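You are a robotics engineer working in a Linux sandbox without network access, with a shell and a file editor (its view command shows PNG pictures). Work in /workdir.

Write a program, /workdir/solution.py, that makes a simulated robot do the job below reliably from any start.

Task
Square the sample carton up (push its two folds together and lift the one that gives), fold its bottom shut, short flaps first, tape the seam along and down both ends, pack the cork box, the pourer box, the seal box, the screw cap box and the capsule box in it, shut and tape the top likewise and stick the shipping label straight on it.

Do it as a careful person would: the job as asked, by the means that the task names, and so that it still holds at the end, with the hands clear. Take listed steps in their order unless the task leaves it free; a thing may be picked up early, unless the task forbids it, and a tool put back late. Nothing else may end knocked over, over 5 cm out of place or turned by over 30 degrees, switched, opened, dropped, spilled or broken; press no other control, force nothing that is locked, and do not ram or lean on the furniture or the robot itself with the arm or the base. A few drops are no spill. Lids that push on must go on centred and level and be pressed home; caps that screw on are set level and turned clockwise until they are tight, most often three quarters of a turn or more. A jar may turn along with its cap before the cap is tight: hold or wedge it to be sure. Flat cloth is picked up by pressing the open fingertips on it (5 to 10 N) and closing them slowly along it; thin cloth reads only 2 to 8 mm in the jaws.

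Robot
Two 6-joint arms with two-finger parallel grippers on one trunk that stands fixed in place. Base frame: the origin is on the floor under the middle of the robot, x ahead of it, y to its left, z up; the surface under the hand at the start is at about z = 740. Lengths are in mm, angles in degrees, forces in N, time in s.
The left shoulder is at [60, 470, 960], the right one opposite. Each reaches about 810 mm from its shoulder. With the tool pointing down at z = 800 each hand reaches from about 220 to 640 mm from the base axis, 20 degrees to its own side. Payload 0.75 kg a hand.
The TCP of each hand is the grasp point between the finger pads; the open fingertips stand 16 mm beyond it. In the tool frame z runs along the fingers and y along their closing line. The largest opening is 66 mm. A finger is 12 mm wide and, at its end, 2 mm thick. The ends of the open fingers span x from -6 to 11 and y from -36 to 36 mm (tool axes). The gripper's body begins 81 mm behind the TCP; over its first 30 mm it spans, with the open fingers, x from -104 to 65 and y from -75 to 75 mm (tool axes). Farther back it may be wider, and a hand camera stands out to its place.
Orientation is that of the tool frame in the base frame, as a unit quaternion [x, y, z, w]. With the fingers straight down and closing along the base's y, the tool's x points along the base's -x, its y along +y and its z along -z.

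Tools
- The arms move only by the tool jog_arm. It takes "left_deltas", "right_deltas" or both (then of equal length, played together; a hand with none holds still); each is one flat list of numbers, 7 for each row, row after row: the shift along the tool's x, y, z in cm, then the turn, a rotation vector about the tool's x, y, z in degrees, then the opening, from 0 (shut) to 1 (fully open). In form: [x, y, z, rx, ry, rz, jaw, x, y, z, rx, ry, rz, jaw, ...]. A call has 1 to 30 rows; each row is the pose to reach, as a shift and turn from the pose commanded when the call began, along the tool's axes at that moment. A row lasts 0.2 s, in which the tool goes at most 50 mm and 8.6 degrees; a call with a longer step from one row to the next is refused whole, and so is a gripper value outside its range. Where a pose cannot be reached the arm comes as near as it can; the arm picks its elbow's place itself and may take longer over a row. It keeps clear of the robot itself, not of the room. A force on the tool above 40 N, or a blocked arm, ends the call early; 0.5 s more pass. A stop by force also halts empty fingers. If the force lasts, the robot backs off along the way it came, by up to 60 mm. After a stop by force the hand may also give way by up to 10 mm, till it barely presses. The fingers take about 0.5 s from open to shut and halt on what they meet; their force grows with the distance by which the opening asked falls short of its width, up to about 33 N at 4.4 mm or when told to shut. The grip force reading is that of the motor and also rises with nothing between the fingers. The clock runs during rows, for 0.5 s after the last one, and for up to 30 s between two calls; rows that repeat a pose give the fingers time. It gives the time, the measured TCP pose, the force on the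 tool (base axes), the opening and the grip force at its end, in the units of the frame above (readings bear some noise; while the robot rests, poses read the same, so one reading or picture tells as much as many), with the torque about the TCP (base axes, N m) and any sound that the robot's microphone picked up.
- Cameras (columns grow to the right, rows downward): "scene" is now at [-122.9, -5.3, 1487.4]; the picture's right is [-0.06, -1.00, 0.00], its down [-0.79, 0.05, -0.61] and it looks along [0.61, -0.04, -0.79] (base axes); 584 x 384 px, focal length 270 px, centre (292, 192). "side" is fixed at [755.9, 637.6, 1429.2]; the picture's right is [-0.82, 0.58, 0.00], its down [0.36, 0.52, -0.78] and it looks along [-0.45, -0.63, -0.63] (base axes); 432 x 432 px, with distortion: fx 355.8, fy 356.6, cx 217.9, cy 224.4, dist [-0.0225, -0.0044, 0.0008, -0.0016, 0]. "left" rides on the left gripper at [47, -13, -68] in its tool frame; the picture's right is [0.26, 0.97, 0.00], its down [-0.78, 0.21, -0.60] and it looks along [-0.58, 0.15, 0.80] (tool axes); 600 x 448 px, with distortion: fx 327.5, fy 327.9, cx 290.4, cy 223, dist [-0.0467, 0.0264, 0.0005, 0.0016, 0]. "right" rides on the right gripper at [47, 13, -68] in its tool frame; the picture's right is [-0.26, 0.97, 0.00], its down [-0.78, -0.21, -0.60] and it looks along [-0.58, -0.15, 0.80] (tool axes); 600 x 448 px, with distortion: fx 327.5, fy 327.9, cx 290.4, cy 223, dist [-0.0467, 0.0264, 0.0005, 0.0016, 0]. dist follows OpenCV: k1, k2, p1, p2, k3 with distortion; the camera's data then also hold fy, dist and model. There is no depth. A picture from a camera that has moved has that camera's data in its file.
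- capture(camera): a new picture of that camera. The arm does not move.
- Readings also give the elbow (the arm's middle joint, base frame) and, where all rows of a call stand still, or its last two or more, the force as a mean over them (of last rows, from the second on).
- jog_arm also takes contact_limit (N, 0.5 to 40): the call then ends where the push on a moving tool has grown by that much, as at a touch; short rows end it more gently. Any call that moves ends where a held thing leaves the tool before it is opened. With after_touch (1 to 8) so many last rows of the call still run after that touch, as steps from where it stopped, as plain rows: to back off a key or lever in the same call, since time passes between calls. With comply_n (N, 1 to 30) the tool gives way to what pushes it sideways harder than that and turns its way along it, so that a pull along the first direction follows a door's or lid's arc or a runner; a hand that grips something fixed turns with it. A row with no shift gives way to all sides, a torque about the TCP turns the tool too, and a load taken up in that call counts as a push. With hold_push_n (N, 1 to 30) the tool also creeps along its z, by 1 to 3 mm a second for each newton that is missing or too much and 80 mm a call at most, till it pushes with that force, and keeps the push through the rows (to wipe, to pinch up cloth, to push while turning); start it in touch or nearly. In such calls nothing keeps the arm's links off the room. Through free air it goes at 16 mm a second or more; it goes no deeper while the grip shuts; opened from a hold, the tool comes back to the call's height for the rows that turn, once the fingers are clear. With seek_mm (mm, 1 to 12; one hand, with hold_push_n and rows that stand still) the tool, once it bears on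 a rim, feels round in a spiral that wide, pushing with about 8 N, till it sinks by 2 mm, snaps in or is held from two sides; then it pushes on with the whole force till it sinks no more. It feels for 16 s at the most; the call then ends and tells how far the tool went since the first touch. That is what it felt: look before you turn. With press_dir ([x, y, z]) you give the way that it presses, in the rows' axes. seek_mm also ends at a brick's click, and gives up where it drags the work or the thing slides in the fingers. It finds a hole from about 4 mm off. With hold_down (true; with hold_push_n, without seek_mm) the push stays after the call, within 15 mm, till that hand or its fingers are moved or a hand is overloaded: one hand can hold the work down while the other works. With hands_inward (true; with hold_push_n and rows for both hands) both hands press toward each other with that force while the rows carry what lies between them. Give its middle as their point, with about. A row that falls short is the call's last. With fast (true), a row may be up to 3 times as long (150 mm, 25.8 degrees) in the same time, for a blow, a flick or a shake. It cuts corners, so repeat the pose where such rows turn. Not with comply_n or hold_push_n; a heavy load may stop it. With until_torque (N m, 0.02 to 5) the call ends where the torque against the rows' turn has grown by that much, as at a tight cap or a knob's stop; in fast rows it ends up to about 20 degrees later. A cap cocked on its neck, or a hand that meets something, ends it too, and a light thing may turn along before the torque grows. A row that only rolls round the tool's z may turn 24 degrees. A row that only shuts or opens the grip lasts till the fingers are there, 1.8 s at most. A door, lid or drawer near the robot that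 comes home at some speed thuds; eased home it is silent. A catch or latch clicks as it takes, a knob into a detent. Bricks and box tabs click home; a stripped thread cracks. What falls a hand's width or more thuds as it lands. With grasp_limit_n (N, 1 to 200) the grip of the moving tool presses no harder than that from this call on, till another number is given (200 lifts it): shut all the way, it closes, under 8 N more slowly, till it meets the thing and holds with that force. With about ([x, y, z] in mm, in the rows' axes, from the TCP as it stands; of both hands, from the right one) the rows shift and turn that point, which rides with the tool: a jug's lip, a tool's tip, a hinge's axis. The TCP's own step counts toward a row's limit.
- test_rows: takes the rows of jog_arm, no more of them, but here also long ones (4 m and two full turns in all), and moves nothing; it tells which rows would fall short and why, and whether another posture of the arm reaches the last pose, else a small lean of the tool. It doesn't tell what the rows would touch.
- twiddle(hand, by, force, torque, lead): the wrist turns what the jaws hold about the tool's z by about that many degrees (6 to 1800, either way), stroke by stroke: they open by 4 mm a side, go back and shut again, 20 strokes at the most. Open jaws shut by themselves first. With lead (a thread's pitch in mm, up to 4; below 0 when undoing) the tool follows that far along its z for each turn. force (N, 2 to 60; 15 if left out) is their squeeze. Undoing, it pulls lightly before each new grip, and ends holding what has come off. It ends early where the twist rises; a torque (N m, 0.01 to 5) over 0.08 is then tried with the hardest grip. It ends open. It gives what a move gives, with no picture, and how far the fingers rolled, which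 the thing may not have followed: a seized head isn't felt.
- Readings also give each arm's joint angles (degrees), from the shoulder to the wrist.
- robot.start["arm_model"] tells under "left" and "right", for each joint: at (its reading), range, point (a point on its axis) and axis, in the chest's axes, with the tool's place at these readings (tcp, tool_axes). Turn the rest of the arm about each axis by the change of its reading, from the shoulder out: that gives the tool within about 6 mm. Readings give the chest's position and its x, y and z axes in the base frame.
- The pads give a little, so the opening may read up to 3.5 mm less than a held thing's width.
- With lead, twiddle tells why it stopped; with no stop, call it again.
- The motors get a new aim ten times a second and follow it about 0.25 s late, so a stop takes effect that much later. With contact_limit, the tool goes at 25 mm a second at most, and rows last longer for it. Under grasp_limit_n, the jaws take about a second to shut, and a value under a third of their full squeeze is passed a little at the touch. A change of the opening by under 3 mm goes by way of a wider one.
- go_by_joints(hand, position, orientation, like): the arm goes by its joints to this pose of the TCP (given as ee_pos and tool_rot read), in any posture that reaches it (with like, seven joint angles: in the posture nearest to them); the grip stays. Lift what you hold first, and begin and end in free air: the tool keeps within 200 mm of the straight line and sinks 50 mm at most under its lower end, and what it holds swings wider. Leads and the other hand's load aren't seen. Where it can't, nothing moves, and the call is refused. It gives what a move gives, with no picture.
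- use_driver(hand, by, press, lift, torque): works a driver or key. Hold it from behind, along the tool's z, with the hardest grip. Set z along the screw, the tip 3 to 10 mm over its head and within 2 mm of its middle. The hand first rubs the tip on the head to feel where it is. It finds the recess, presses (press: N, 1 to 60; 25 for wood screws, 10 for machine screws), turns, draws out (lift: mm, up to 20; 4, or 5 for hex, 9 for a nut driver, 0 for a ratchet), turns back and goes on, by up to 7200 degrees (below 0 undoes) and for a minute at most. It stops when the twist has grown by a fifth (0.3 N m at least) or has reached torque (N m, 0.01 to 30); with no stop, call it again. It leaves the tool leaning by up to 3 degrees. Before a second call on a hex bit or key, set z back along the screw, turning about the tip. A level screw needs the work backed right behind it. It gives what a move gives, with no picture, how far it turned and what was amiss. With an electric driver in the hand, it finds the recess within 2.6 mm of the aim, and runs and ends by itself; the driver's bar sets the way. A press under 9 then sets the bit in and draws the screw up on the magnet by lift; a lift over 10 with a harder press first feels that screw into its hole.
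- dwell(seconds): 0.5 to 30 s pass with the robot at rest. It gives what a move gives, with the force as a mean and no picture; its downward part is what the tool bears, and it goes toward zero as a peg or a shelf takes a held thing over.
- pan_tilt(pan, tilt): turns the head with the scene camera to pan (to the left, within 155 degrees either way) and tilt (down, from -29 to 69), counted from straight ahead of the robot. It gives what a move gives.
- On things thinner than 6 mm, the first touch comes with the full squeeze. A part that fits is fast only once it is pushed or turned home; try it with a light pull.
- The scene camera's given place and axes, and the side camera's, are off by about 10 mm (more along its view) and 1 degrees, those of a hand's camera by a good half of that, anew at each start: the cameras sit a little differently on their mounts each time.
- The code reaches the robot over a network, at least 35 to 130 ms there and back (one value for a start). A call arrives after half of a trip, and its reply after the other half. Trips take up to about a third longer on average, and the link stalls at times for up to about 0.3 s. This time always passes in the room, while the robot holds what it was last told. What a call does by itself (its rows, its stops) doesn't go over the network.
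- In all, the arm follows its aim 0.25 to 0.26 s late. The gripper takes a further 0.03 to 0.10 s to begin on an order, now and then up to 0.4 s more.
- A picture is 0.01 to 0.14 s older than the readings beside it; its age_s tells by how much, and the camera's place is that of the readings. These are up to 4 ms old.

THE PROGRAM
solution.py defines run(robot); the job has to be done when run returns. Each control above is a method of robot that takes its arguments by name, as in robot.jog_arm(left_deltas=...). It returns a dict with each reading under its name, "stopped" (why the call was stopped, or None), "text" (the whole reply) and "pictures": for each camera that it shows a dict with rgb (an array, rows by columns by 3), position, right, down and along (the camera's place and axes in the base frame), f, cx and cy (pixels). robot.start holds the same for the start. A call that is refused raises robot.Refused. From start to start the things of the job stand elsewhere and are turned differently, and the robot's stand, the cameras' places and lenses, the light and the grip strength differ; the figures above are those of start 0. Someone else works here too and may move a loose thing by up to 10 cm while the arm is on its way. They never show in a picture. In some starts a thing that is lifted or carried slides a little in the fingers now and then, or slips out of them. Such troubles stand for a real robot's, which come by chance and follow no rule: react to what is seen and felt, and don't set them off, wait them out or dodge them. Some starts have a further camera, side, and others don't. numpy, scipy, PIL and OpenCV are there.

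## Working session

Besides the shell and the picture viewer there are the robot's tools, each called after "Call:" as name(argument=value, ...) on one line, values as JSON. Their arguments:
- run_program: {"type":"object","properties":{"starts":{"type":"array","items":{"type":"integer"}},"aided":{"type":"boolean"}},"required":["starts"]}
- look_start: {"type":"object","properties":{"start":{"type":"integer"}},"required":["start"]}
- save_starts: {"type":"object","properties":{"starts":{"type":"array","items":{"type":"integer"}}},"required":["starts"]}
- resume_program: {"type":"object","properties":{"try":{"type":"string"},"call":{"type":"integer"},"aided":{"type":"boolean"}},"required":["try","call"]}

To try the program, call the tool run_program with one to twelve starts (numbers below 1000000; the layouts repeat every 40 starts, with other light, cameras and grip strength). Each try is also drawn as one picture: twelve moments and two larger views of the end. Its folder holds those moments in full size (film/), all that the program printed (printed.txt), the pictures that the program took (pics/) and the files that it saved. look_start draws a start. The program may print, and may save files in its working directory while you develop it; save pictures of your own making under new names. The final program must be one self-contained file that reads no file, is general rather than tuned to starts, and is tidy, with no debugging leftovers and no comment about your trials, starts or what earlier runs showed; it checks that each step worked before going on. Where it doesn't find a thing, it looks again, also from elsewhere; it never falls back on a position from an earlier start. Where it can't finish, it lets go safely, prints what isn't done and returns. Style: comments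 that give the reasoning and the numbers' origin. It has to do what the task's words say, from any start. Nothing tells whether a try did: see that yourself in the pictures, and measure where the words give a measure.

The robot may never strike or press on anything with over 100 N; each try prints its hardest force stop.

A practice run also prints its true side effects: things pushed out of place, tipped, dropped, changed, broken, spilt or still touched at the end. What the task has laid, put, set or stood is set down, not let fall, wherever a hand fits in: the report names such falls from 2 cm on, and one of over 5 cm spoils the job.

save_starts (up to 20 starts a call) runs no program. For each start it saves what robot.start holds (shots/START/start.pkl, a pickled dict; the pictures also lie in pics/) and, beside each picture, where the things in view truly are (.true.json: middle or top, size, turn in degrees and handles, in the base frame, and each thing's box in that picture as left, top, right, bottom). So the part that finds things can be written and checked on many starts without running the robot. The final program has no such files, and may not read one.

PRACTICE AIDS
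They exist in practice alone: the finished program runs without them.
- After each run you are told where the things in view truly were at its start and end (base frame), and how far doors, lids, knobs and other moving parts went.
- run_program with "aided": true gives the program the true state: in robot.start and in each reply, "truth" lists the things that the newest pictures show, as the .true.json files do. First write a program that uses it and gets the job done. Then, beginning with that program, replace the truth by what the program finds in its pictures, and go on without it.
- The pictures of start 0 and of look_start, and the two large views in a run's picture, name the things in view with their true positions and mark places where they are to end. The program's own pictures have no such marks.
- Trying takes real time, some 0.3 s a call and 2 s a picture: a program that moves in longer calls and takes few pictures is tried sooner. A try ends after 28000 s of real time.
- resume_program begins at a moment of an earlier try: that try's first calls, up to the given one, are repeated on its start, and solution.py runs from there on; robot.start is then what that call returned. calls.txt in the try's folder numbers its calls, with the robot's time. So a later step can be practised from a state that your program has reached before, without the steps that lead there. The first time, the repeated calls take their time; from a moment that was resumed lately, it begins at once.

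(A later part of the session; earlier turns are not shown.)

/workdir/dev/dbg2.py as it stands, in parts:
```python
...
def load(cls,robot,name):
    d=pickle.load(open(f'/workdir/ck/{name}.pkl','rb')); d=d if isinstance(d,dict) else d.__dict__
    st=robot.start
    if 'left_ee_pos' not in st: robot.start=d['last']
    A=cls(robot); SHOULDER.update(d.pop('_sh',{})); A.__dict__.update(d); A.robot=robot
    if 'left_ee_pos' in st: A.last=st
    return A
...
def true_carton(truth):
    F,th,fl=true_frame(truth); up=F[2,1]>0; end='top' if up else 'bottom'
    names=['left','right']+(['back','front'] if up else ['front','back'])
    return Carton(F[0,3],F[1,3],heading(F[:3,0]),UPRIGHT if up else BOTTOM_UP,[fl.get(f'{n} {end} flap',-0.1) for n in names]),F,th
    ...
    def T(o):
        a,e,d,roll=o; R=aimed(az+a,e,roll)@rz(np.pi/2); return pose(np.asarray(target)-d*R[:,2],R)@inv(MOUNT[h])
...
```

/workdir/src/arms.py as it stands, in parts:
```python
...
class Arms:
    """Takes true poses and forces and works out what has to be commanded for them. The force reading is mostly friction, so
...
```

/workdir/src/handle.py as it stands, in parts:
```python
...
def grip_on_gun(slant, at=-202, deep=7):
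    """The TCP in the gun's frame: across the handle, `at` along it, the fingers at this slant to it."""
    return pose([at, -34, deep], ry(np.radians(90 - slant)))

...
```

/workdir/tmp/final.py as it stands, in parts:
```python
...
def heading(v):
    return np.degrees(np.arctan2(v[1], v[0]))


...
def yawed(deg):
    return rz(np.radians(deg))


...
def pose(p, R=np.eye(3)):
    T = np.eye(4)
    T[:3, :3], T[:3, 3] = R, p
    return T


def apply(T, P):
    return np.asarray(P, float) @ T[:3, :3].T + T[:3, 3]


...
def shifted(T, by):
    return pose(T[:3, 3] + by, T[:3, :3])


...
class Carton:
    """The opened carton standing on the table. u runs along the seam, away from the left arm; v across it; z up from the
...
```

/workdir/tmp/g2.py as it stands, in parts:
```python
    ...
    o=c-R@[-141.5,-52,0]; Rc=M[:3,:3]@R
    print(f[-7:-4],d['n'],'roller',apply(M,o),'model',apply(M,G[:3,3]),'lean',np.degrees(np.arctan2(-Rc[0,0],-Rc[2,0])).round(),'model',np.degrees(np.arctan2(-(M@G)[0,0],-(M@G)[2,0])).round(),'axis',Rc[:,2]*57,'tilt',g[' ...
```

```bash
cd /workdir && grep -n "watch \(near\|wall\|over 1\|top\|round\|cut\)" runs/090_start55/log.txt | head -26 | sed 's/  */ /g' | cut -c1-230; cat tools/views.py; sed -n 1,60p dev/dbg3.py
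```

```text
131:281 watch near 152 -55 lag [1. 4. 4.] bias [0. 0. 0.] lF[1,0,-10][-4,-1,-2] rF[1,0,1][-4,-2,-4] c[366, -206, 876] yaw -48.1 tilt 0.1 th 89.7 [90, 90, 90, 90] roller [153, -11, -59] op 21.8
132:283 watch wall 136 -40 lag [ 9. -1. -14.] bias [1. 3. 3.] lF[4,-3,-10][-4,-1,-2] rF[-3,6,-1][-8,4,11] c[365, -206, 876] yaw -48.2 tilt 0.1 th 89.7 [90, 90, 90, 90] roller [140, -13, -41] op 25.6
133:285 watch wall 136 -12 lag [ 11. 0. -12.] bias [ 1. 3. -1.] lF[3,-3,-10][-4,-1,-2] rF[-3,6,-1][-10,5,13] c[365, -206, 876] yaw -48.1 tilt 0.1 th 89.7 [90, 90, 90, 90] roller [141, -17, -18] op 25.8
135:288 watch over 108 24 lag [18. 13. -1.] bias [ 1. 3. -2.] lF[1,0,-9][-4,-2,-2] rF[0,0,0][-11,14,2] c[365, -206, 876] yaw -48.1 tilt 0.1 th 89.7 [90, 90, 90, 90] roller [92, -9, 22] op 22.6
138:291 watch top 80 14 lag [ 2. -6. 7.] bias [15. 13. -3.] lF[1,1,-10][-4,-1,-2] rF[1,1,-7][-15,9,-3] c[365, -206, 876] yaw -48.1 tilt 0.1 th 89.7 [90, 90, 90, 90] roller [47, 1, 15] op 22.8
141:294 watch top 40 14 lag [-1. -3. 6.] bias [16. 9. -3.] lF[1,1,-9][-4,-2,-2] rF[1,1,-7][-14,8,-3] c[365, -206, 876] yaw -48.1 tilt 0.1 th 89.7 [90, 90, 90, 90] roller [12, -2, 14] op 22.8
144:297 watch top -15 14 lag [ 0. -1. 6.] bias [16. 6. -3.] lF[1,1,-10][-4,-2,-2] rF[0,1,-7][-14,8,-3] c[365, -206, 876] yaw -48.0 tilt 0.1 th 89.7 [90, 90, 90, 90] roller [-43, -3, 14] op 22.8
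147:302 watch top -65 14 lag [ 8. 2. 14.] bias [16. 5. -3.] lF[0,0,-10][1,0,0] rF[0,-1,-4][-20,13,-10] c[363, -208, 876] yaw -47.9 tilt 0.1 th 89.7 [90, 90, 90, 90] roller [-117, -60, 21] op 23.6
149:304 watch top -112 14 lag [ 1. 6. 25.] bias [22. 7. -3.] lF[0,0,-10][1,0,0] rF[0,0,0][-25,8,-21] c[363, -208, 876] yaw -48.1 tilt 0.1 th 89.6 [90, 90, 90, 90] roller [-135, -32, -10] op 22.0
150:306 watch round -146 -10 lag [-19. -11. 9.] bias [22. 12. -3.] lF[0,0,-10][1,0,0] rF[0,0,0][-2,2,-7] c[363, -207, 876] yaw -48.1 tilt 0.1 th 89.6 [90, 90, 90, 90] roller [-135, -2, -30] op 22.0
151:308 watch wall -136 -35 lag [-21. 5. -5.] bias [7. 2. 5.] lF[0,1,-10][1,0,0] rF[4,-2,-1][4,-15,0] c[363, -207, 876] yaw -48.1 tilt 0.1 th 89.6 [90, 90, 90, 90] roller [-136, -42, -49] op 23.6
152:310 watch wall -136 -62 lag [-20. 1. -0.] bias [7. 6. 1.] lF[0,1,-10][1,0,0] rF[4,-2,-1][3,-15,0] c[364, -207, 876] yaw -48.0 tilt 0.1 th 89.6 [90, 90, 90, 90] roller [-136, -39, -81] op 23.6
153:312 watch cut -230 -30 lag [-5. -7. -1.] bias [7. 7. 1.] lF[0,1,-10][1,0,0] rF[0,0,0][-2,1,0] c[364, -207, 876] yaw -48.0 tilt 0.1 th 89.6 [90, 90, 90, 90] roller [-249, -25, -35] op 22.8
205:369 watch near 152 -55 lag [ 1. -2. -1.] bias [0. 0. 0.] lF[3,-6,-11][-3,4,-2] rF[0,-1,0][1,3,1] c[364, -210, 876] yaw -48.0 tilt 0.2 th 89.5 [90, 90, 90, 90] roller [151, -5, -53] op 21.8
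207:371 watch wall 136 -40 lag [ 9. 3. -12.] bias [ 1. -2. -1.] lF[6,-9,-11][-3,4,-2] rF[-3,6,-1][-8,6,13] c[364, -210, 876] yaw -48.0 tilt 0.2 th 89.5 [90, 90, 90, 90] roller [137, -12, -41] op 24.8
209:373 watch wall 136 -12 lag [ 10. 0. -12.] bias [ 1. 1. -3.] lF[6,-9,-11][-3,4,-2] rF[-3,7,-2][-8,7,16] c[364, -210, 876] yaw -48.0 tilt 0.2 th 89.5 [90, 90, 90, 90] roller [137, -12, -15] op 25.2
211:376 watch over 108 24 lag [17. -6. 2.] bias [ 1. 1. -5.] lF[4,-6,-11][-3,3,-2] rF[0,0,0][-9,16,4] c[364, -211, 876] yaw -48.1 tilt 0.1 th 89.5 [90, 90, 90, 90] roller [85, 4, 19] op 22.0
215:379 watch top 80 14 lag [-2. 4. 0.] bias [15. -4. -4.] lF[3,-5,-11][-3,3,-2] rF[0,2,-10][-8,10,4] c[364, -211, 876] yaw -48.1 tilt 0.1 th 89.5 [90, 90, 90, 90] roller [62, -10, 15] op 22.0
218:382 watch top 40 14 lag [2. 3. 3.] bias [13. -0. -4.] lF[3,-5,-11][-3,3,-2] rF[1,1,-9][-11,10,2] c[364, -211, 876] yaw -48.1 tilt 0.1 th 89.5 [90, 90, 90, 90] roller [14, -10, 14] op 22.4
222:385 watch top -15 14 lag [1. 2. 4.] bias [15. 2. -4.] lF[3,-5,-11][-3,3,-2] rF[0,1,-8][-12,10,1] c[364, -211, 876] yaw -48.1 tilt 0.1 th 89.5 [90, 90, 90, 90] roller [-43, -9, 14] op 22.4
225:390 watch top -65 14 lag [-1. -6. 3.] bias [16. 4. -4.] lF[0,0,-10][0,0,0] rF[-1,0,-8][-8,12,2] c[363, -212, 876] yaw -48.1 tilt 0.1 th 89.5 [90, 90, 90, 90] roller [-98, -12, 14] op 23.2
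227:392 watch top -112 14 lag [-6. -4. -1.] bias [15. -1. -4.] lF[0,1,-10][-1,-1,0] rF[-1,0,-10][-2,10,5] c[362, -213, 876] yaw -48.1 tilt 0.1 th 89.5 [90, 90, 90, 90] roller [-117, -19, 14] op 21.8
228:394 watch round -146 -10 lag [-8. 4. 8.] bias [10. -4. -4.] lF[0,0,-10][-1,0,0] rF[0,0,-1][-1,2,-5] c[362, -212, 876] yaw -48.0 tilt 0.1 th 89.5 [90, 90, 90, 90] roller [-143, -24, -26] op 21.8
229:396 watch wall -136 -35 lag [-17. 8. -5.] bias [ 4. -1. 3.] lF[0,0,-10][0,0,0] rF[4,-2,-1][3,-14,2] c[363, -212, 876] yaw -48.1 tilt 0.1 th 89.5 [90, 90, 90, 90] roller [-139, -38, -51] op 23.6
230:398 watch wall -136 -62 lag [-17. 3. -1.] bias [ 4. 5. -1.] lF[0,0,-10][0,0,0] rF[4,-2,-1][2,-16,2] c[363, -212, 876] yaw -48.0 tilt 0.1 th 89.5 [90, 90, 90, 90] roller [-139, -34, -82] op 23.6
232:400 watch cut -230 -30 lag [-3. -6. -0.] bias [ 4. 8. -1.] lF[0,0,-10][0,0,0] rF[1,0,-1][-2,0,2] c[363, -212, 876] yaw -48.0 tilt 0.1 th 89.5 [90, 90, 90, 90] roller [-246, -4, -39] op 22.8
"""views.py RUN cols width (cam[:a:b] | numbers...) -> tmp/a.png"""
import sys; sys.path[:0]=['/workdir/src','/workdir/dev']
import pickle,glob,cv2,numpy as np
run,cols,w=sys.argv[1],int(sys.argv[2]),int(sys.argv[3]); ims=[]
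fs=sorted(glob.glob(f'/workdir/runs/{run}/view_*.pkl'))
def add(i,d):
    im=d['pic']['rgb'][...,::-1]
    if d['cam']=='scene': im=im[70:330,130:478]
    im=cv2.resize(im,(w,w*3//4),interpolation=cv2.INTER_AREA if w<im.shape[1] else cv2.INTER_CUBIC).copy(); cv2.putText(im,f"{i} {d['cam']} c{d['n']}",(5,16),0,0.5,(0,200,0),2); ims.append(im)
for a in sys.argv[4:]:
    if a[0].isalpha():
        cam,lo,hi=(a.split(':')+['0','9999'][a.count(':'):])
        for i,f in enumerate(fs):
            if int(lo)<=i<=int(hi):
                d=pickle.load(open(f,'rb'))
                if d['cam']==cam or cam=='all': add(i,d)
    else: add(int(a)%len(fs),pickle.load(open(fs[int(a)],'rb')))
ims+=[ims[0]*0]*(-len(ims)%cols)
cv2.imwrite('/workdir/tmp/a.png',np.vstack([np.hstack(ims[i:i+cols]) for i in range(0,len(ims),cols)]))
"""logging of views for offline work"""
import sys; sys.path[:0]=['/workdir/src','/workdir/dev']
from dbg2 import *
from look import *
class Logged:
    def call(self,name,**kw):
        r=super().call(name,**kw)
        if name=='capture': self.truth=r.get('truth')
        return r
    def keep(self,view,picture):
        i=len(glob.glob('view_*.pkl'))
        pickle.dump(dict(n=self.calls,cam=view.camera,pic=picture,last={k:v for k,v in self.last.items() if k not in('pictures','truth','text')},truth=self.truth,
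             offset=dict(self.offset),sh=dict(SHOULDER),mount=dict(self.mount),askew=self.askew,casts=dict(self.casts),carton=self.carton,where=dict(self.where),things=dict(self.things)),open(f'view_{i:03d}.pkl','wb'))
    def note(self,what,best=None,top=None):
        log(self.calls,f'v{len(glob.glob("view_*.pkl"))-1}',what,best,None if not top else round(top,1))
    def report(self,reply):
        extra=[l for l in reply["text"].split("\n") if not l.startswith(("t:","left_","left joints","right_","right joints","chest","head","stops so","stopped in"))]
        big={h:reply[h+'_force'] for h in HANDS if np.linalg.norm(reply[h+'_force'])>28}
        if big: log(self.calls,'  force',big)
        if extra or reply["stopped"]: log(self.calls,'REPLY',reply["stopped"],extra)
def log(*a):
    with open('log.txt','a') as f: print(*a,file=f)
```

```bash
cd /workdir && export OMP_NUM_THREADS=1 && python - <<'E'
import sys; sys.path[:0]=['/workdir/src','/workdir/dev']
import pickle,glob
for i,f in enumerate(sorted(glob.glob('runs/090_start55/view_*.pkl'))):
    if 118<=i<=142:
        d=pickle.load(open(f,'rb')); print(i,d['cam'],d['n'],end=' | ')
        if d['n']==308: print([t for t in d['truth'] if 'gun' in t['name'] or 'tape' in t['name']])
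E
ls runs/090_start55 | head -20; ls runs/090_start55/film | head -30
```

```text
118 scene 281 | 119 scene 283 | 120 scene 285 | 121 left 287 | 122 scene 288 | 123 left 290 | 124 scene 291 | 125 left 293 | 126 scene 294 | 127 left 296 | 128 scene 297 | 129 scene 302 | 130 scene 304 | 131 scene 306 | 132 scene 308 | [{'name': 'red tape gun', 'centre': [214.0, -47.0, 1004.0], 'size': [307.0, 125.0, 58.0], 'yaw': -62.0, 'tilt': 89, 'foot_top_z': [862.0, 1146.0], 'handles': [[174.0, 29.0, 1046.0]]}]
133 scene 310 | 134 scene 312 | 135 scene 319 | 136 right 320 | 137 scene 322 | 138 left 323 | 139 right 324 | 140 left 327 | 141 right 329 | 142 scene 330 | calls.txt
ck.txt
film
film.png
log.txt
pics
printed.txt
solution.py
view_000.pkl
view_001.pkl
view_002.pkl
view_003.pkl
view_004.pkl
view_005.pkl
view_006.pkl
view_007.pkl
view_008.pkl
view_009.pkl
view_010.pkl
view_011.pkl
00_0s.png
01_432s.png
02_652s.png
03_721s.png
04_805s.png
05_854s.png
06_906s.png
07_967s.png
08_979s.png
09_999s.png
10_1039s.png
11_1048s.png
```

```bash
cd /workdir && export OMP_NUM_THREADS=1 && python tools/views.py 090_start55 3 600 119 121 127 129 131 132
```

```text
(no output)
```

View /workdir/tmp/a.png

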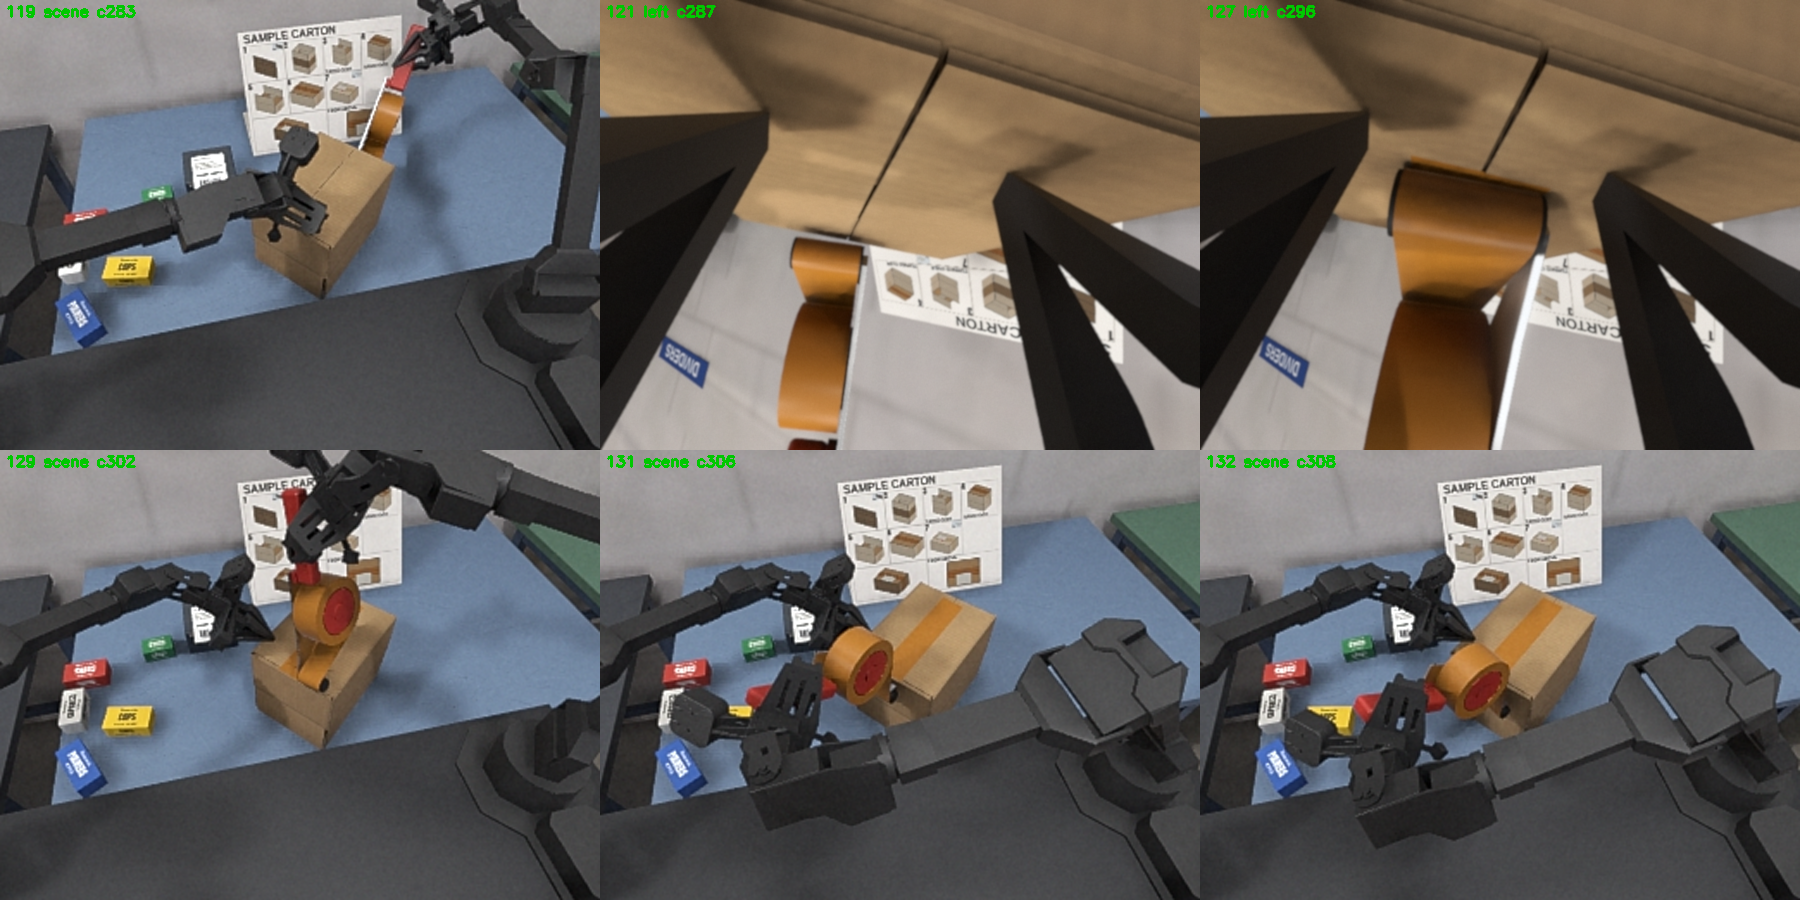

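```bash
cd /workdir && export OMP_NUM_THREADS=1 OPENBLAS_NUM_THREADS=1 && cat > tools/seat.py <<'E'
"""seat.py RUN [pass...]: true seat of the gun in the jaws at each tape stage"""
import sys; sys.path[:0]=['/workdir/src','/workdir/dev']
import pickle,glob,re
from job import *
from dbg2 import true_carton
from scipy.optimize import least_squares
run=sys.argv[1]; want=[int(a) for a in sys.argv[2:]]
tags={}; k=-1
for l in open(f'/workdir/runs/{run}/log.txt'):
    m=re.match(r'(\d+)\s+watch ((near|wall|over|top|round|cut|touch) -?\d+ -?\d+) lag (\[.*?\])',l)
    if m:
        k+=m[3]=='near'
        if not want or k in want: tags[int(m[1])]=(k,m[2],m[4])
for f in sorted(glob.glob(f'/workdir/runs/{run}/view_*.pkl')):
    d=pickle.load(open(f,'rb'))
    if d['n'] not in tags or d['cam']!='scene': continue
    g=[t for t in d['truth'] if 'gun' in t['name']]
    if not g: continue
    g=g[0]; SHOULDER.update(d['sh']); A=Arms.__new__(Arms); A.last=d['last']; A.offset=d['offset']; T=A.tcp('right')
    try: C=true_carton(d['truth'])[0]; C=Carton(C.x,C.y,d['carton'].yaw+(C.yaw-d['carton'].yaw+90)%180-90,d['carton'].rim)
    except Exception: C=d['carton']
    G=lambda x: shifted(T,x[5:8])@pose([0,0,0],yawed(x[3]))@pose([0,0,0],rx(np.radians(x[4])))@inv(grip_on_gun(*x[:3]))
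    def res(x):
        M=G(x)
        tl=np.degrees(np.arccos(abs(M[2,2]))); t=g['tilt'] if g['tilt']<=90 else 180-g['tilt']
        return np.r_[apply(M,[-141.5,-52,0])-g['centre'],apply(M,[-229,-34,0])-g['handles'][0],(tl-t)*1.0,((heading(M[:3,0])-g['yaw']+90)%180-90)*np.hypot(*M[:2,0]),x[4]/1.5,x[5:8]/3,(x[1]+205)/8,(x[2]-9)/5]
    r=min((least_squares(res,[36,-204,8,s,0,0,0,0]) for s in(-8,0,8)),key=lambda r:r.cost); M=inv(C.T)@G(r.x)
    F=np.array(d['last']['right_force'])@C.T[:3,:3]
    print(*tags[d['n']][:2],re.sub(r'\.| +(?= )','',tags[d['n']][2]),'| op',d['last']['right_opening'],'seat',r.x[:5].round().astype(int).tolist(),'roller',M[:3,3].round().astype(int).tolist(),'axis u,z',np.degrees(M[[0,2],2]).round().astype(int).tolist(),'cost %.0f'%r.cost)
E
python tools/seat.py 090_start55 0 1; python tools/seat.py 090_start59 0;  python tools/seat.py 090_start110 0; python tools/seat.py 090_start57 0
```

```text
0 near 152 -55 [1 4 4] | op 21.8 seat [35, -208, 12, 1, 0] roller [148, -4, -55] axis u,z [0, -1] cost 10
0 wall 136 -40 [ 9 -1 -14] | op 25.6 seat [40, -210, 13, -15, 0] roller [137, -23, -38] axis u,z [-13, 6] cost 10
0 wall 136 -12 [ 11 0 -12] | op 25.8 seat [42, -210, 13, -16, -1] roller [139, -29, -16] axis u,z [-15, 6] cost 8
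0 over 108 24 [18 13 -1] | op 22.6 seat [38, -212, 14, -5, 0] roller [86, -10, 25] axis u,z [-4, -3] cost 10
0 top 80 14 [ 2 -6 7] | op 22.8 seat [39, -211, 13, 8, -1] roller [41, 14, 18] axis u,z [6, -2] cost 12
0 top 40 14 [-1 -3 6] | op 22.8 seat [39, -212, 13, 7, -1] roller [6, 10, 17] axis u,z [6, -2] cost 11
0 top -15 14 [ 0 -1 6] | op 22.8 seat [39, -212, 13, 7, -1] roller [-49, 8, 17] axis u,z [6, -2] cost 12
0 top -65 14 [ 8 2 14] | op 23.6 seat [55, -210, 11, 10, 0] roller [-122, -42, 21] axis u,z [8, -19] cost 10
0 top -112 14 [ 1 6 25] | op 22.0 seat [46, -212, 12, 4, -1] roller [-142, -23, -7] axis u,z [5, -10] cost 11
0 round -146 -10 [-19 -11 9] | op 22.0 seat [41, -213, 11, 6, 2] roller [-145, 14, -31] axis u,z [7, 3] cost 9
0 wall -136 -35 [-21 5 -5] | op 23.6 seat [47, -214, 12, 12, 0] roller [-144, -21, -49] axis u,z [14, 1] cost 11
0 wall -136 -62 [-20 1 -0] | op 23.6 seat [47, -214, 12, 12, 0] roller [-144, -19, -81] axis u,z [14, 1] cost 11
0 cut -230 -30 [-5 -7 -1] | op 22.8 seat [46, -213, 12, 10, -1] roller [-257, -9, -33] axis u,z [9, -6] cost 13
1 near 152 -55 [ 1 -2 -1] | op 21.8 seat [39, -204, 12, 1, 0] roller [149, -1, -49] axis u,z [0, 0] cost 8
1 wall 136 -40 [ 9 3 -12] | op 24.8 seat [42, -204, 12, -14, 0] roller [137, -24, -38] axis u,z [-10, 6] cost 10
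1 wall 136 -12 [ 10 0 -12] | op 25.2 seat [43, -206, 12, -14, 0] roller [137, -23, -12] axis u,z [-11, 6] cost 9
1 over 108 24 [17 -6 2] | op 22.0 seat [37, -208, 14, -2, 0] roller [81, 5, 23] axis u,z [-1, 2] cost 9
1 top 80 14 [-2 4 0] | op 22.0 seat [37, -208, 13, 4, 0] roller [58, -3, 18] axis u,z [4, -1] cost 10
1 top 40 14 [2 3 3] | op 22.4 seat [38, -208, 13, 6, -1] roller [11, 0, 17] axis u,z [6, -2] cost 13
1 top -15 14 [1 2 4] | op 22.4 seat [38, -208, 13, 7, -1] roller [-46, 2, 17] axis u,z [7, -2] cost 10
1 top -65 14 [-1 -6 3] | op 23.2 seat [42, -208, 12, 9, -1] roller [-101, 1, 17] axis u,z [8, -5] cost 11
1 top -112 14 [-6 -4 -1] | op 21.8 seat [43, -207, 12, 1, 0] roller [-123, -10, 16] axis u,z [2, -5] cost 9
1 round -146 -10 [-8 4 8] | op 21.8 seat [42, -208, 11, 1, 0] roller [-150, -15, -25] axis u,z [6, -2] cost 10
1 wall -136 -35 [-17 8 -5] | op 23.6 seat [45, -208, 11, 12, -1] roller [-144, -21, -50] axis u,z [13, 1] cost 11
1 wall -136 -62 [-17 3 -1] | op 23.6 seat [45, -208, 11, 12, -1] roller [-144, -17, -82] axis u,z [13, 1] cost 10
1 cut -230 -30 [-3 -6 -0] | op 22.8 seat [39, -208, 11, 11, 0] roller [-251, 15, -36] axis u,z [9, 2] cost 12
0 near 152 -55 [ 1 -1 1] | op 21.7 seat [39, -206, 16, 1, -1] roller [148, 4, -54] axis u,z [0, 1] cost 10
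0 wall 136 -40 [ 4 1 -9] | op 23.7 seat [43, -207, 16, -10, 0] roller [137, -13, -39] axis u,z [-7, 5] cost 10
0 wall 136 -12 [ 7 1 -8] | op 24.4 seat [45, -207, 16, -12, -1] roller [137, -23, -14] axis u,z [-10, 4] cost 9
0 over 108 24 [16 8 1] | op 22.4 seat [39, -208, 17, -4, 0] roller [90, 1, 20] axis u,z [-3, 1] cost 13
0 top 80 14 [ 1 -1 5] | op 22.3 seat [42, -207, 16, 7, -1] roller [48, 8, 17] axis u,z [6, -2] cost 13
0 top 40 14 [ 2 -4 6] | op 22.3 seat [43, -206, 16, 8, -1] roller [7, 9, 18] axis u,z [6, -2] cost 12
0 top -15 14 [-0 -1 6] | op 22.3 seat [43, -206, 16, 8, -1] roller [-47, 5, 18] axis u,z [6, -3] cost 12
0 top -65 14 [-2 -7 3] | op 22.3 seat [46, -207, 15, 8, -1] roller [-97, -4, 17] axis u,z [7, -4] cost 12
0 top -112 14 [ 6 12 23] | op 21.8 seat [46, -206, 15, 5, -1] roller [-143, -24, -8] axis u,z [4, -6] cost 13
0 round -146 -10 [-17 -9 9] | op 21.8 seat [45, -207, 14, 6, 1] roller [-144, 1, -32] axis u,z [7, 2] cost 12
0 wall -136 -35 [-17 6 -3] | op 23.1 seat [52, -208, 15, 12, -1] roller [-143, -35, -51] axis u,z [14, -1] cost 11
0 wall -136 -62 [-19 2 2] | op 23.2 seat [53, -208, 14, 13, 0] roller [-146, -33, -84] axis u,z [16, 0] cost 11
0 cut -230 -30 [-6 -6 -3] | op 22.3 seat [51, -206, 15, 10, 0] roller [-253, -23, -30] axis u,z [10, -7] cost 8
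0 near 152 -55 [ 2 -4 -4] | op 21.7 seat [38, -203, 11, 1, -1] roller [148, 6, -46] axis u,z [1, 1] cost 8
0 wall 136 -40 [ 1 3 -9] | op 23.4 seat [39, -204, 11, -6, 2] roller [135, -7, -30] axis u,z [-3, 4] cost 10
0 wall 136 -12 [ 1 1 -4] | op 23.5 seat [39, -204, 11, -7, 2] roller [135, -6, -8] axis u,z [-3, 4] cost 11
0 over 108 24 [17 -7 9] | op 21.8 seat [37, -204, 11, 0, 0] roller [78, 9, 21] axis u,z [1, 1] cost 8
0 top 80 14 [-4 5 3] | op 21.8 seat [37, -204, 11, 4, 0] roller [62, -1, 18] axis u,z [4, 0] cost 9
0 top 40 14 [-1 1 3] | op 21.9 seat [37, -204, 11, 4, 0] roller [16, 4, 18] axis u,z [5, 0] cost 9
0 top -15 14 [ 2 -1 3] | op 21.9 seat [37, -204, 10, 5, 0] roller [-42, 5, 18] axis u,z [5, -1] cost 9
0 top -65 14 [-2 -5 -0] | op 21.8 seat [37, -204, 10, 4, 0] roller [-88, 4, 17] axis u,z [5, 0] cost 10
0 top -112 14 [-13 -3 -2] | op 21.8 seat [38, -204, 11, 0, 0] roller [-115, -4, 15] axis u,z [0, -1] cost 10
0 round -146 -10 [ 1 4 10] | op 21.7 seat [38, -204, 10, 1, -1] roller [-160, -10, -29] axis u,z [3, 0] cost 8
0 wall -136 -35 [-11 9 -3] | op 22.9 seat [37, -204, 10, 8, -2] roller [-140, -8, -47] axis u,z [5, 3] cost 11
0 wall -136 -62 [-11 2 -0] | op 22.9 seat [37, -204, 10, 8, -2] roller [-140, 0, -76] axis u,z [5, 3] cost 11
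0 cut -230 -30 [-1 -7 -1] | op 22.8 seat [37, -205, 10, 9, -2] roller [-255, 10, -36] axis u,z [6, 2] cost 9
0 near 152 -55 [-1 -3 -3] | op 21.9 seat [38, -208, 1, 0, -1] roller [152, 2, -45] axis u,z [0, 0] cost 13
0 wall 136 -40 [ 5 4 -10] | op 24.3 seat [39, -209, 1, -10, 1] roller [135, -11, -33] axis u,z [-6, 5] cost 12
0 wall 136 -12 [ 6 1 -8] | op 24.3 seat [40, -208, 1, -10, 1] roller [135, -10, -5] axis u,z [-6, 4] cost 13
0 over 108 24 [ 17 -11 3] | op 22.6 seat [34, -207, 5, -6, 1] roller [90, 11, 22] axis u,z [-3, 3] cost 14
0 top 80 14 [-3 9 4] | op 21.9 seat [34, -207, 6, 4, 0] roller [60, -4, 18] axis u,z [5, 0] cost 13
0 top 40 14 [0 4 5] | op 22.0 seat [34, -207, 6, 5, 0] roller [15, 1, 18] axis u,z [6, -1] cost 13
0 top -15 14 [-1 -0 5] | op 22.0 seat [34, -207, 7, 5, 0] roller [-39, 6, 18] axis u,z [7, -1] cost 12
0 top -65 14 [-2 -7 1] | op 22.2 seat [33, -206, 8, 6, 0] roller [-91, 16, 18] axis u,z [7, 1] cost 12
0 top -112 14 [-14 -4 -2] | op 21.9 seat [33, -205, 9, 1, 0] roller [-117, 7, 15] axis u,z [1, 0] cost 11
0 round -146 -10 [2 6 9] | op 21.7 seat [33, -202, 11, 2, 0] roller [-159, -4, -27] axis u,z [3, 1] cost 10
0 wall -136 -35 [-10 6 0] | op 23.0 seat [32, -202, 11, 7, -3] roller [-141, 2, -48] axis u,z [4, 3] cost 14
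0 wall -136 -62 [-10 2 -2] | op 23.0 seat [33, -202, 10, 6, -3] roller [-140, 6, -72] axis u,z [4, 3] cost 12
0 cut -230 -30 [-0 -4 1] | op 22.8 seat [33, -205, 11, 8, -2] roller [-252, 13, -36] axis u,z [5, 2] cost 12
```

```bash
cd /workdir && cat dev/dbg2.py | sed -n 1,70p; cat runs/090_start55/ck.txt; sed -n 262,275p runs/090_start55/calls.txt | cut -c1-100; grep -n "=====" runs/090_start55/log.txt; cat src/flaps.py | sed -n 1,200p
```

```text
"""development helpers for the src/ modules: logging, checkpoints, truth"""
import sys; sys.path.insert(0,'/workdir/src')
import pickle, glob, os, time
from plan import *
np.set_printoptions(precision=2,suppress=True,linewidth=220,legacy='1.25')
CAL={8:{'right':([2.34,.14,-.35,-6.02,-.03,-.72],[1.65,3.24,.13,-.08,-.03,-.7]),'left':([.84,-.35,.45,-3.26,-1.66,.11],[.02,6.62,-6.75,-.18,-.38,.11])}}
TRUE={8:{'left':([1.05,-.52,.41,-3.25,-1.78,1.0],[-4.76,1.76,-.44]),'right':([1.88,.46,-.35,-6.0,-.01,-.85],[-2.11,4.27,0])}}
def recal(A,n=8):
    for h in HANDS: A.recalibrate(h,np.radians(TRUE[n][h][0]),np.array(TRUE[n][h][1]))
LOG=[]
def shot(A,cam,tag=''):
    r=A.call('capture',camera=cam); p=r['pictures'][cam]
    LOG.append(dict(n=A.calls,tag=tag,cam=cam,pic=p,q={h:A.joints(h) for h in HANDS},raw={h:A.read_joints(h) for h in HANDS},truth=r.get('truth'),op={h:A.opening(h) for h in HANDS}))
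    pickle.dump(LOG,open('log.pkl','wb'))
    return r
def save(A,name):
    robot=A.robot; A.robot=None; run=os.path.basename(os.getcwd())
    pickle.dump({**A.__dict__,'_sh':dict(SHOULDER)},open(f'/workdir/ck/{run}_{name}.pkl','wb')); A.robot=robot
    open("ck.txt","a").write(f"{run}_{name} call {A.calls} t {A.last[chr(116)]}\n")
def load(cls,robot,name):
    d=pickle.load(open(f'/workdir/ck/{name}.pkl','rb')); d=d if isinstance(d,dict) else d.__dict__
    st=robot.start
    if 'left_ee_pos' not in st: robot.start=d['last']
    A=cls(robot); SHOULDER.update(d.pop('_sh',{})); A.__dict__.update(d); A.robot=robot
    if 'left_ee_pos' in st: A.last=st
    return A
def push(A,h):
    q=A.joints(h); tau=STIFF*(q-A.goal[h])*1e3; J=jac(h,q); P=J[:3]+np.cross(J[3:].T,16*fk(h,q)[:3,2]).T
    w=np.array([1,1,1,.5,.5,.1])
    return np.linalg.lstsq(P.T*w[:,None],tau*w,rcond=None)[0]
def tube(wall,flaps):
    t=np.radians(wall); side=173*np.array([np.cos(t),0,np.sin(t)]); A,B=np.array([-122.,0,0]),np.array([122.,0,0]); out={}
    for name,a,b in (("front",A,B),("right",B,B+side),("back",B+side,A+side),("left",A+side,A)):
        x=unit(b-a); W=pose((a+b)/2,np.column_stack([x,[0,1,0],np.cross(x,[0,1,0])])); half=50.5 if name in('front','back') else 47.
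        out[name+' wall']=W[:3,3]
        for end,s in (("top",1),("bottom",-1)):
            out[f'{name} {end} flap']=(W@pose([0,s*half,0],rx(s*np.radians(flaps.get(f'{name} {end} flap',0))))@pose([0,s*43,0]))[:3,3]
    return out
def parts(truth): return {t['name'][14:] or 'front wall':t for t in truth if t['name'].startswith('sample carton') and 'centre' in t}
def true_frame(truth):
    """frame of the tube's middle: x from left to right wall, y toward the top, z front to back"""
    p=parts(truth); th=([p[k]['now'] for k in ('left wall','right wall') if k in p]+[180-p[k]['now'] for k in ('back wall',) if k in p]+[90])[0]
    fl={k:t['now'] for k,t in p.items() if k.endswith('flap')}; M=tube(th,fl); mid=(M['left wall']+M['right wall'])/2
    ks=[k for k in p if k in M]; assert len(ks)>2; a=np.array([M[k]-mid for k in ks]); b=np.array([p[k]['centre'] for k in ks],float)
    R=Rot.align_vectors(b-b.mean(0),a-a.mean(0))[0].as_matrix()
    return pose(b.mean(0)-R@a.mean(0),R),th,fl
def true_carton(truth):
    F,th,fl=true_frame(truth); up=F[2,1]>0; end='top' if up else 'bottom'
    names=['left','right']+(['back','front'] if up else ['front','back'])
    return Carton(F[0,3],F[1,3],heading(F[:3,0]),UPRIGHT if up else BOTTOM_UP,[fl.get(f'{n} {end} flap',-0.1) for n in names]),F,th
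BOX={'cork':(90,50,38),'pourer':(100,48,40),'seal':(70,45,34),'screw cap':(92,50,36),'capsule':(85,42,40)}
def true_things(A,truth):
    for t in truth:
        n=t['name']
        if n.endswith(' box'): A.things[n[:-4]]=[(pose(t['centre'],yawed(t['yaw'])),BOX[n[:-4]])]
        if n=='label feeder': A.things['feeder']=[(pose(t['centre'],yawed(t['yaw'])),[125,160,80])]
        if n=='leaflet': A.things['leaflet']=[(pose(t['centre'],yawed(t['yaw'])),t['size'])]
def state(A,tag,cam='scene'):
    r=shot(A,cam,tag); C,F,th=true_carton(r['truth'])
    print(A.calls,tag,*[f"{h[0]}F{push(A,h).round().astype(int).tolist()}".replace(' ','') for h in HANDS],f"c{F[:3,3].round().astype(int).tolist()} yaw {C.yaw:.1f} tilt {np.degrees(np.arccos(abs(F[2,1]))):.1f} th {th:.1f}",np.round(C.flaps).astype(int).tolist())
    return C,r
def gun_state(A,r,grip):
    for t in r['truth']:
        if 'gun' in t['name']:
            G=A.tcp('right')@inv(grip); c=apply(inv(G),t['centre'])-[-142,-52,0]
            return f"gun off {c.round()} op {A.opening('right')} F {push(A,'right').round()} e {gap(A.tcp('right'),A.want('right'))[1]:.1f}d"
    return f"no gun op {A.opening('right')} F {push(A,'right').round()}"
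def force_at(A,h):
    q=A.joints(h); tau=STIFF*(q-A.goal[h])*1e3; J=jac(h,q); R=fk(h,q)[:3,:3]; P=J[:3]+np.cross(J[3:].T,R@A.point[h]).T
    K=P@np.diag(1e-3/STIFF)@P.T
090_start55_s0 call 57 t 134.9
090_start55_s1 call 57 t 134.9
090_start55_s2 call 177 t 303.7
090_start55_s3 call 253 t 435.9
262 450.6 s capture
263 450.8 s capture
264 457.9 s jog_arm
265 462.4 s jog_arm
266 463.5 s jog_arm
267 464.5 s jog_arm
268 465.6 s jog_arm
269 465.7 s capture
270 465.9 s capture
271 467.2 s jog_arm
272 469.2 s jog_arm
273 472.4 s jog_arm
274 475.3 s jog_arm
275 476.8 s jog_arm
1:2 ===== 0 survey t 0.0 cpu 1
14:57 ===== 1 lay_out t 134.9 cpu 11
18:57 ===== 2 square t 134.9 cpu 11
70:177 ===== 3 close_bottom t 303.7 cpu 21
119:253 ===== 4 seal t 435.9 cpu 36
from square import *

# ---- Folding the flaps ----

# The four flaps' angles when let go: a flap springs back to about 0.6 of (its greatest bend less 12 degrees). After the short
# ones are tucked in; after all are folded; under the tape or a hand; and what a folding that broke off may leave.
TUCKED, SPRUNG, SHUT = (52, 52, 0, 0), (87, 87, 48, 48), (90, 90, 90, 90)
HALF_DONE = [(87, 87, 22, 48), (87, 87, 48, 22), (60, 60, 22, 22), TUCKED]
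# A long flap locks against the edge of a short one that is not quite down, so the short ones must be held while it starts.
# Each hand does both: its jaws come astride a long flap, the inner finger pressing the short flap down. At this distance from
# the middle and this pitch, the finger's belly clears the short crease and the jaws' rail clears the long flap.
FINGER_U, FINGER_PITCH = 96.0, 49.0
# Turned in this far, a long flap holds the short ones down; at the second angle it is then free of stress and can be let go.
TURNED, SLACK = 52.0, 21.0
# Where the hands push the long flaps. The right one pushes near the middle, so that it doesn't turn the carton.
PUSH_U = {"left": -FINGER_U, "right": -15.0}

def flap_side(C, h):
    """On which side of the seam this hand works: at the corner that is still a little sharp, so that its push squares the
    carton. Overturning swaps those corners."""
    return SIDE[h] * (1 if C.rim == BOTTOM_UP else -1)

def fingers_inward(C, h, over, pitch=FINGER_PITCH, roll=0):
    """Tool axes for a hand that comes from its own end of the carton; over: whether its camera is above."""
    return turn(C.u, roll) @ aimed(C.yaw - C.skew + 90 + 90 * SIDE[h], pitch, 180 * over)

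def on_short_flap(C, h, over, angle, r, v, off=0, pitch=FINGER_PITCH):
    """The open fingertips on the short flap at this hand's end, r from its crease; the middle between them is at v.
    The push is what the crease's spring (50 to 105 N mm) takes, so the soft arm stays on its way."""
    x = np.interp(angle - pitch, [-15, 15], [9, -4] if over else [-4, 9])
    torque = np.interp(angle, [0, 12, 90], [0, 50, 105]) * (off == 0)
    return Stop(tip_at(C.on_flap(SIDE[h] > 0, angle, r, v, off), fingers_inward(C, h, over, pitch), x), (-SIDE[h] * cosd(angle) * C.u - sind(angle) * UP) * torque / r, 1.0)

def tucking_way(C, h, over):
    """Both open fingertips push the short flap in: one near its middle, one toward the corner that is still a little sharp.
    The flap only fits between the long ones when the corners are square, so it squares the tube as it enters."""
    def at(angle, off=0):
        D = C.placed(C.x, C.y, C.yaw, np.interp(angle, [0, 20], [C.skew, 0]))
        return on_short_flap(D, h, over, angle, np.interp(angle, [0, 90], [56, 43]), 20 * SIDE[h] * (C.rim == BOTTOM_UP), off, 37)

    return [at(0, 35), at(0, 8)] + [at(angle) for angle in np.linspace(0, 100, 11)] + [at(80), at(55, 1), at(35, 25)]

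def on_long_flap(C, h, side, over, angle, r=53.5, off=0, u=None):
    """The left hand's outer fingertip on the long flap on this side, or the right hand's shut ones, leaning out to clear it."""
    R, jaw = (fingers_inward(C, h, over), 1.0) if h == "left" else (fingers_inward(C, h, over, 58, -14 * side), 0.0)
    T = tip_at(C.on_flap(2 + (side > 0), angle, r, u or PUSH_U[h], off), R, x=-4 if over else 9, y=(35 * jaw - 2) * np.sign(side * C.v @ R[:, 1]))
    return Stop(T, (-side * cosd(angle) * C.v - sind(angle) * UP) * (0.5 + angle / 30) * (off == 0), jaw)

def flap_way(C, h, side, over):
    """The jaws come astride the long flap on this side and the inner finger folds the short flap down. They clamp the long
    flap and turn it in, rock it if need be, bring it back to where it is slack and come out, and then push it shut."""
    C, rest, start = C.folded(), min(C.flaps[SIDE[h] > 0] - 10, 50), max(C.flaps[2 + (side > 0)], SLACK)
    short = lambda angle, off=0: on_short_flap(C, h, over, angle, np.interp(angle, [0, 80], [48, LENGTH / 2 - FINGER_U]), side * WIDTH / 2, off)
    turned = lambda angle: swung(short(91).pose, C.at(0, side * WIDTH / 2, 0), C.u, side * angle)
    long = lambda *at, **kw: on_long_flap(C, h, side, over, *at, **kw)
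    if h == "left":
        out = [Stop(shifted(turned(SLACK), 13 * UP), jaw=1.0), long(SLACK, 28, 24)]
    else:
        out = [Stop(shifted(turned(SLACK), 10 * UP), jaw=0.4), Stop(shifted(turned(SLACK), 48 * C.u + 14 * UP)), long(SLACK, off=22, u=145)]
    return dict(short=[Stop(shifted(short(rest, 12).pose, (28 + rest / 3) * SIDE[h] * C.u + 15 * UP)), short(rest, 12)] + [short(a) for a in np.linspace(rest, 91, 10)],
                turn=[Stop(turned(a)) for a in np.linspace(0, TURNED, 4)[1:]],
                rock=[Stop(turned(TURNED - back)) for back in (10, -2, 16, -2, 22, -2)],
                out=[Stop(turned(SLACK), FREE), Stop(turned(SLACK), jaw=0.15), *out],
                long=[long(start, off=15)] + [long(a) for a in np.linspace(start, 90, 8)])

def pressing_way(C):
    """The left hand comes down astride the seam, a fingertip on each long flap. Its camera, below, looks along the seam."""
    on = on_long_flap(C.folded(), "left", 1, 0, 90, u=-82).pose
    return [Stop(shifted(on, z * UP - back * C.u), -force * UP, 1.0) for back, z, force in ((25, 75, 0), (0, 58, 0), (0, 40, 1), (0, 0, 6), (0, 0, 10))]

class Folder(Squarer):
    def best_flap_style(self, C, h, room):
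        poses = lambda style: [stop.pose for part in flap_way(C, h, *style).values() for stop in part]
        return best_of([(flap_side(C, h), over) for over in (0, 1)], lambda style, floor: self.rate(h, poses(style), hand_points(66), room, floor))

    def lagging(self, *hands):
        return max(gap(self.tcp(h), self.want(h))[0] for h in hands)

    def best_tuck(self, C, h, room):
        return best_of((0, 1), lambda over, floor: self.rate(h, poses_of(tucking_way(C, h, over)), hand_points(66), room, floor))

    def tuck(self):
        """Fold both short flaps at once, so that the two pushes cancel."""
        plan = lambda: {h: tucking_way(self.carton, h, self.best_tuck(self.carton, h, self.room(["carton"]))[1]) for h in HANDS}
        self.approach(plan, dict(left=1.0, right=1.0), lambda: self.carton.T, self.follow_carton)
        way = plan()
        for part in (slice(0, 5), slice(5, 9), slice(9, 13), slice(13, None)):
            self.lead("a short flap", **{h: way[h][part] for h in HANDS}, step=7)
            self.watch("tuck")
        self.place(self.carton.folded(*TUCKED))
        self.follow_carton(self.glance(*HANDS))

    def flap_ways(self):
        C, room = self.carton, self.room(["carton"])
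        return {h: flap_way(C, h, *self.best_flap_style(C, h, room)[1]) for h in HANDS}

    def wedged(self):
        """How far the right hand's long flap is behind its aim: by what that hand lags and by what the carton has pushed the left one along."""
        lag = {h: (self.tcp(h) - self.want(h))[:3, 3] for h in HANDS}
        return (lag["right"] - lag["left"]) @ self.carton.v * flap_side(self.carton, "right")

    def sweep(self, h, way, rocking=()):
        """Push a long flap shut. Halfway, a lag of over 12 mm means that it has caught on a short flap's edge. The left hand
        then eases its own flap and turns it in again, which lets the short flaps slip over and under."""
        self.trim[h] = np.zeros(6)
        self.lead("a long flap", **{h: way[:-4]}, step=12)
        self.watch("50")
        for back, forth in zip(rocking[::2], rocking[1::2]):
            if self.wedged() > 12:
                self.lead("a long flap", left=[back, forth], deg=5)
                self.watch(f"rocked {self.wedged():.0f}")
        if self.lagging(h) < 18:
            self.lead("a long flap", **{h: way[-4:] + [Stop(push=-10 * UP)]}, step=7)
            self.watch("90")
        if self.lagging(h) > 16:
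            raise Stuck("the flaps jam")

    def fold_flaps(self):
        """Both hands turn their long flaps in over the short ones. While the left one holds on, and so keeps the short flaps
        down and the carton in place, the right one shuts its flap; then they change parts."""
        self.approach(lambda: {h: way["short"][:1] for h, way in self.flap_ways().items()}, dict(left=1.0, right=1.0), lambda: self.carton.T, self.follow_carton)
        way = self.flap_ways()
        self.lead("a short flap", **{h: way[h]["short"] for h in HANDS}, step=7)
        self.watch("down")
        self.settle(*HANDS, tol=2)
        self.watch("settled")
        # A flap that already leans in slides along the pads as they shut, which ends the call early.
        if self.move(**{h: Stop(jaw=0.0) for h in HANDS}, hold=2):
            self.grip(left=0.0, right=0.0)
        self.watch("clamped")
        if self.lagging(*HANDS) > 14:
            raise Stuck("the long flaps are not between the jaws")
        self.lead("a long flap", **{h: way[h]["turn"] for h in HANDS}, deg=5)
        self.watch("turned")
        self.place(self.carton.folded(*SPRUNG))
        self.lead("a long flap", left=Stop(push=-5 * UP))
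        self.lead("a long flap", right=way["right"]["out"][:3], deg=5, hold=1)
        self.watch("opened")
        try:
            self.sweep("right", way["right"]["out"][3:] + way["right"]["long"], way["left"]["rock"])
        except Stuck:
            self.let_go("right")
            raise
        finally:
            self.move(left=way["left"]["out"][:3], deg=5, hold=1)
        self.sweep("left", way["left"]["out"][3:] + way["left"]["long"])

    def finish_flaps(self):
        """One long flap already holds the short ones down: that one is pressed shut first, and then the other goes freely."""
        plan = lambda: {h: [Stop(shifted(way["long"][0].pose, 45 * UP)), *way["long"]] for h, way in self.flap_ways().items()}
        way = self.approach(plan, dict(left=1.0, right=0.0), lambda: self.carton.T, self.follow_carton)
        left_first = self.carton.flaps[2 + (self.carton.rim == UPRIGHT)] > 40
        for h in HANDS if left_first else HANDS[::-1]:
            self.sweep(h, way[h])

    def flaps_in_reach(self):
        C, room = self.carton, self.room(["carton"])
        return all(self.best_flap_style(C, h, room)[0] > -3 for h in HANDS)

    def shut_flaps(self, home):
        """Fold the short flaps in and the long ones over them; let go, the long ones spring back halfway. A carton that has
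        got out of reach is first carried back to `home`."""
        for _ in range(4):
            try:
                if not self.flaps_in_reach():
                    self.carry(lambda C: shifting(C, home))
                if not any(self.carton.flaps):
                    self.tuck()
                self.finish_flaps() if max(self.carton.flaps[2:]) > 40 else self.fold_flaps()
                self.lead("a long flap", right=[Stop(push=FREE), shifted(self.want("right"), 90 * UP + 40 * self.carton.u)], step=20)
                self.lift_left()
                self.place(self.carton.folded(*SPRUNG))
            except Stuck as trouble:
                self.note("trouble", trouble, None)
                print(f"Folding again, as {trouble}.")
                self.let_go()
            self.follow_carton(self.glance(*HANDS), *{SPRUNG, *HALF_DONE} - {self.carton.flaps})
            if self.carton.flaps == SPRUNG:
                return
        raise Stuck("the flaps do not fold")

    def press_shut(self):
        plan = lambda: {"left": pressing_way(self.carton)}
        self.lead("the long flaps", **self.approach(plan, dict(left=1.0), lambda: self.carton.T, self.follow_carton), step=8)
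        self.place(self.carton.folded(*SHUT))
        self.watch("pressed")

    def lift_left(self):
        self.lead("the flaps", left=[Stop(push=FREE), shifted(self.want("left"), 90 * UP)], step=14)
```

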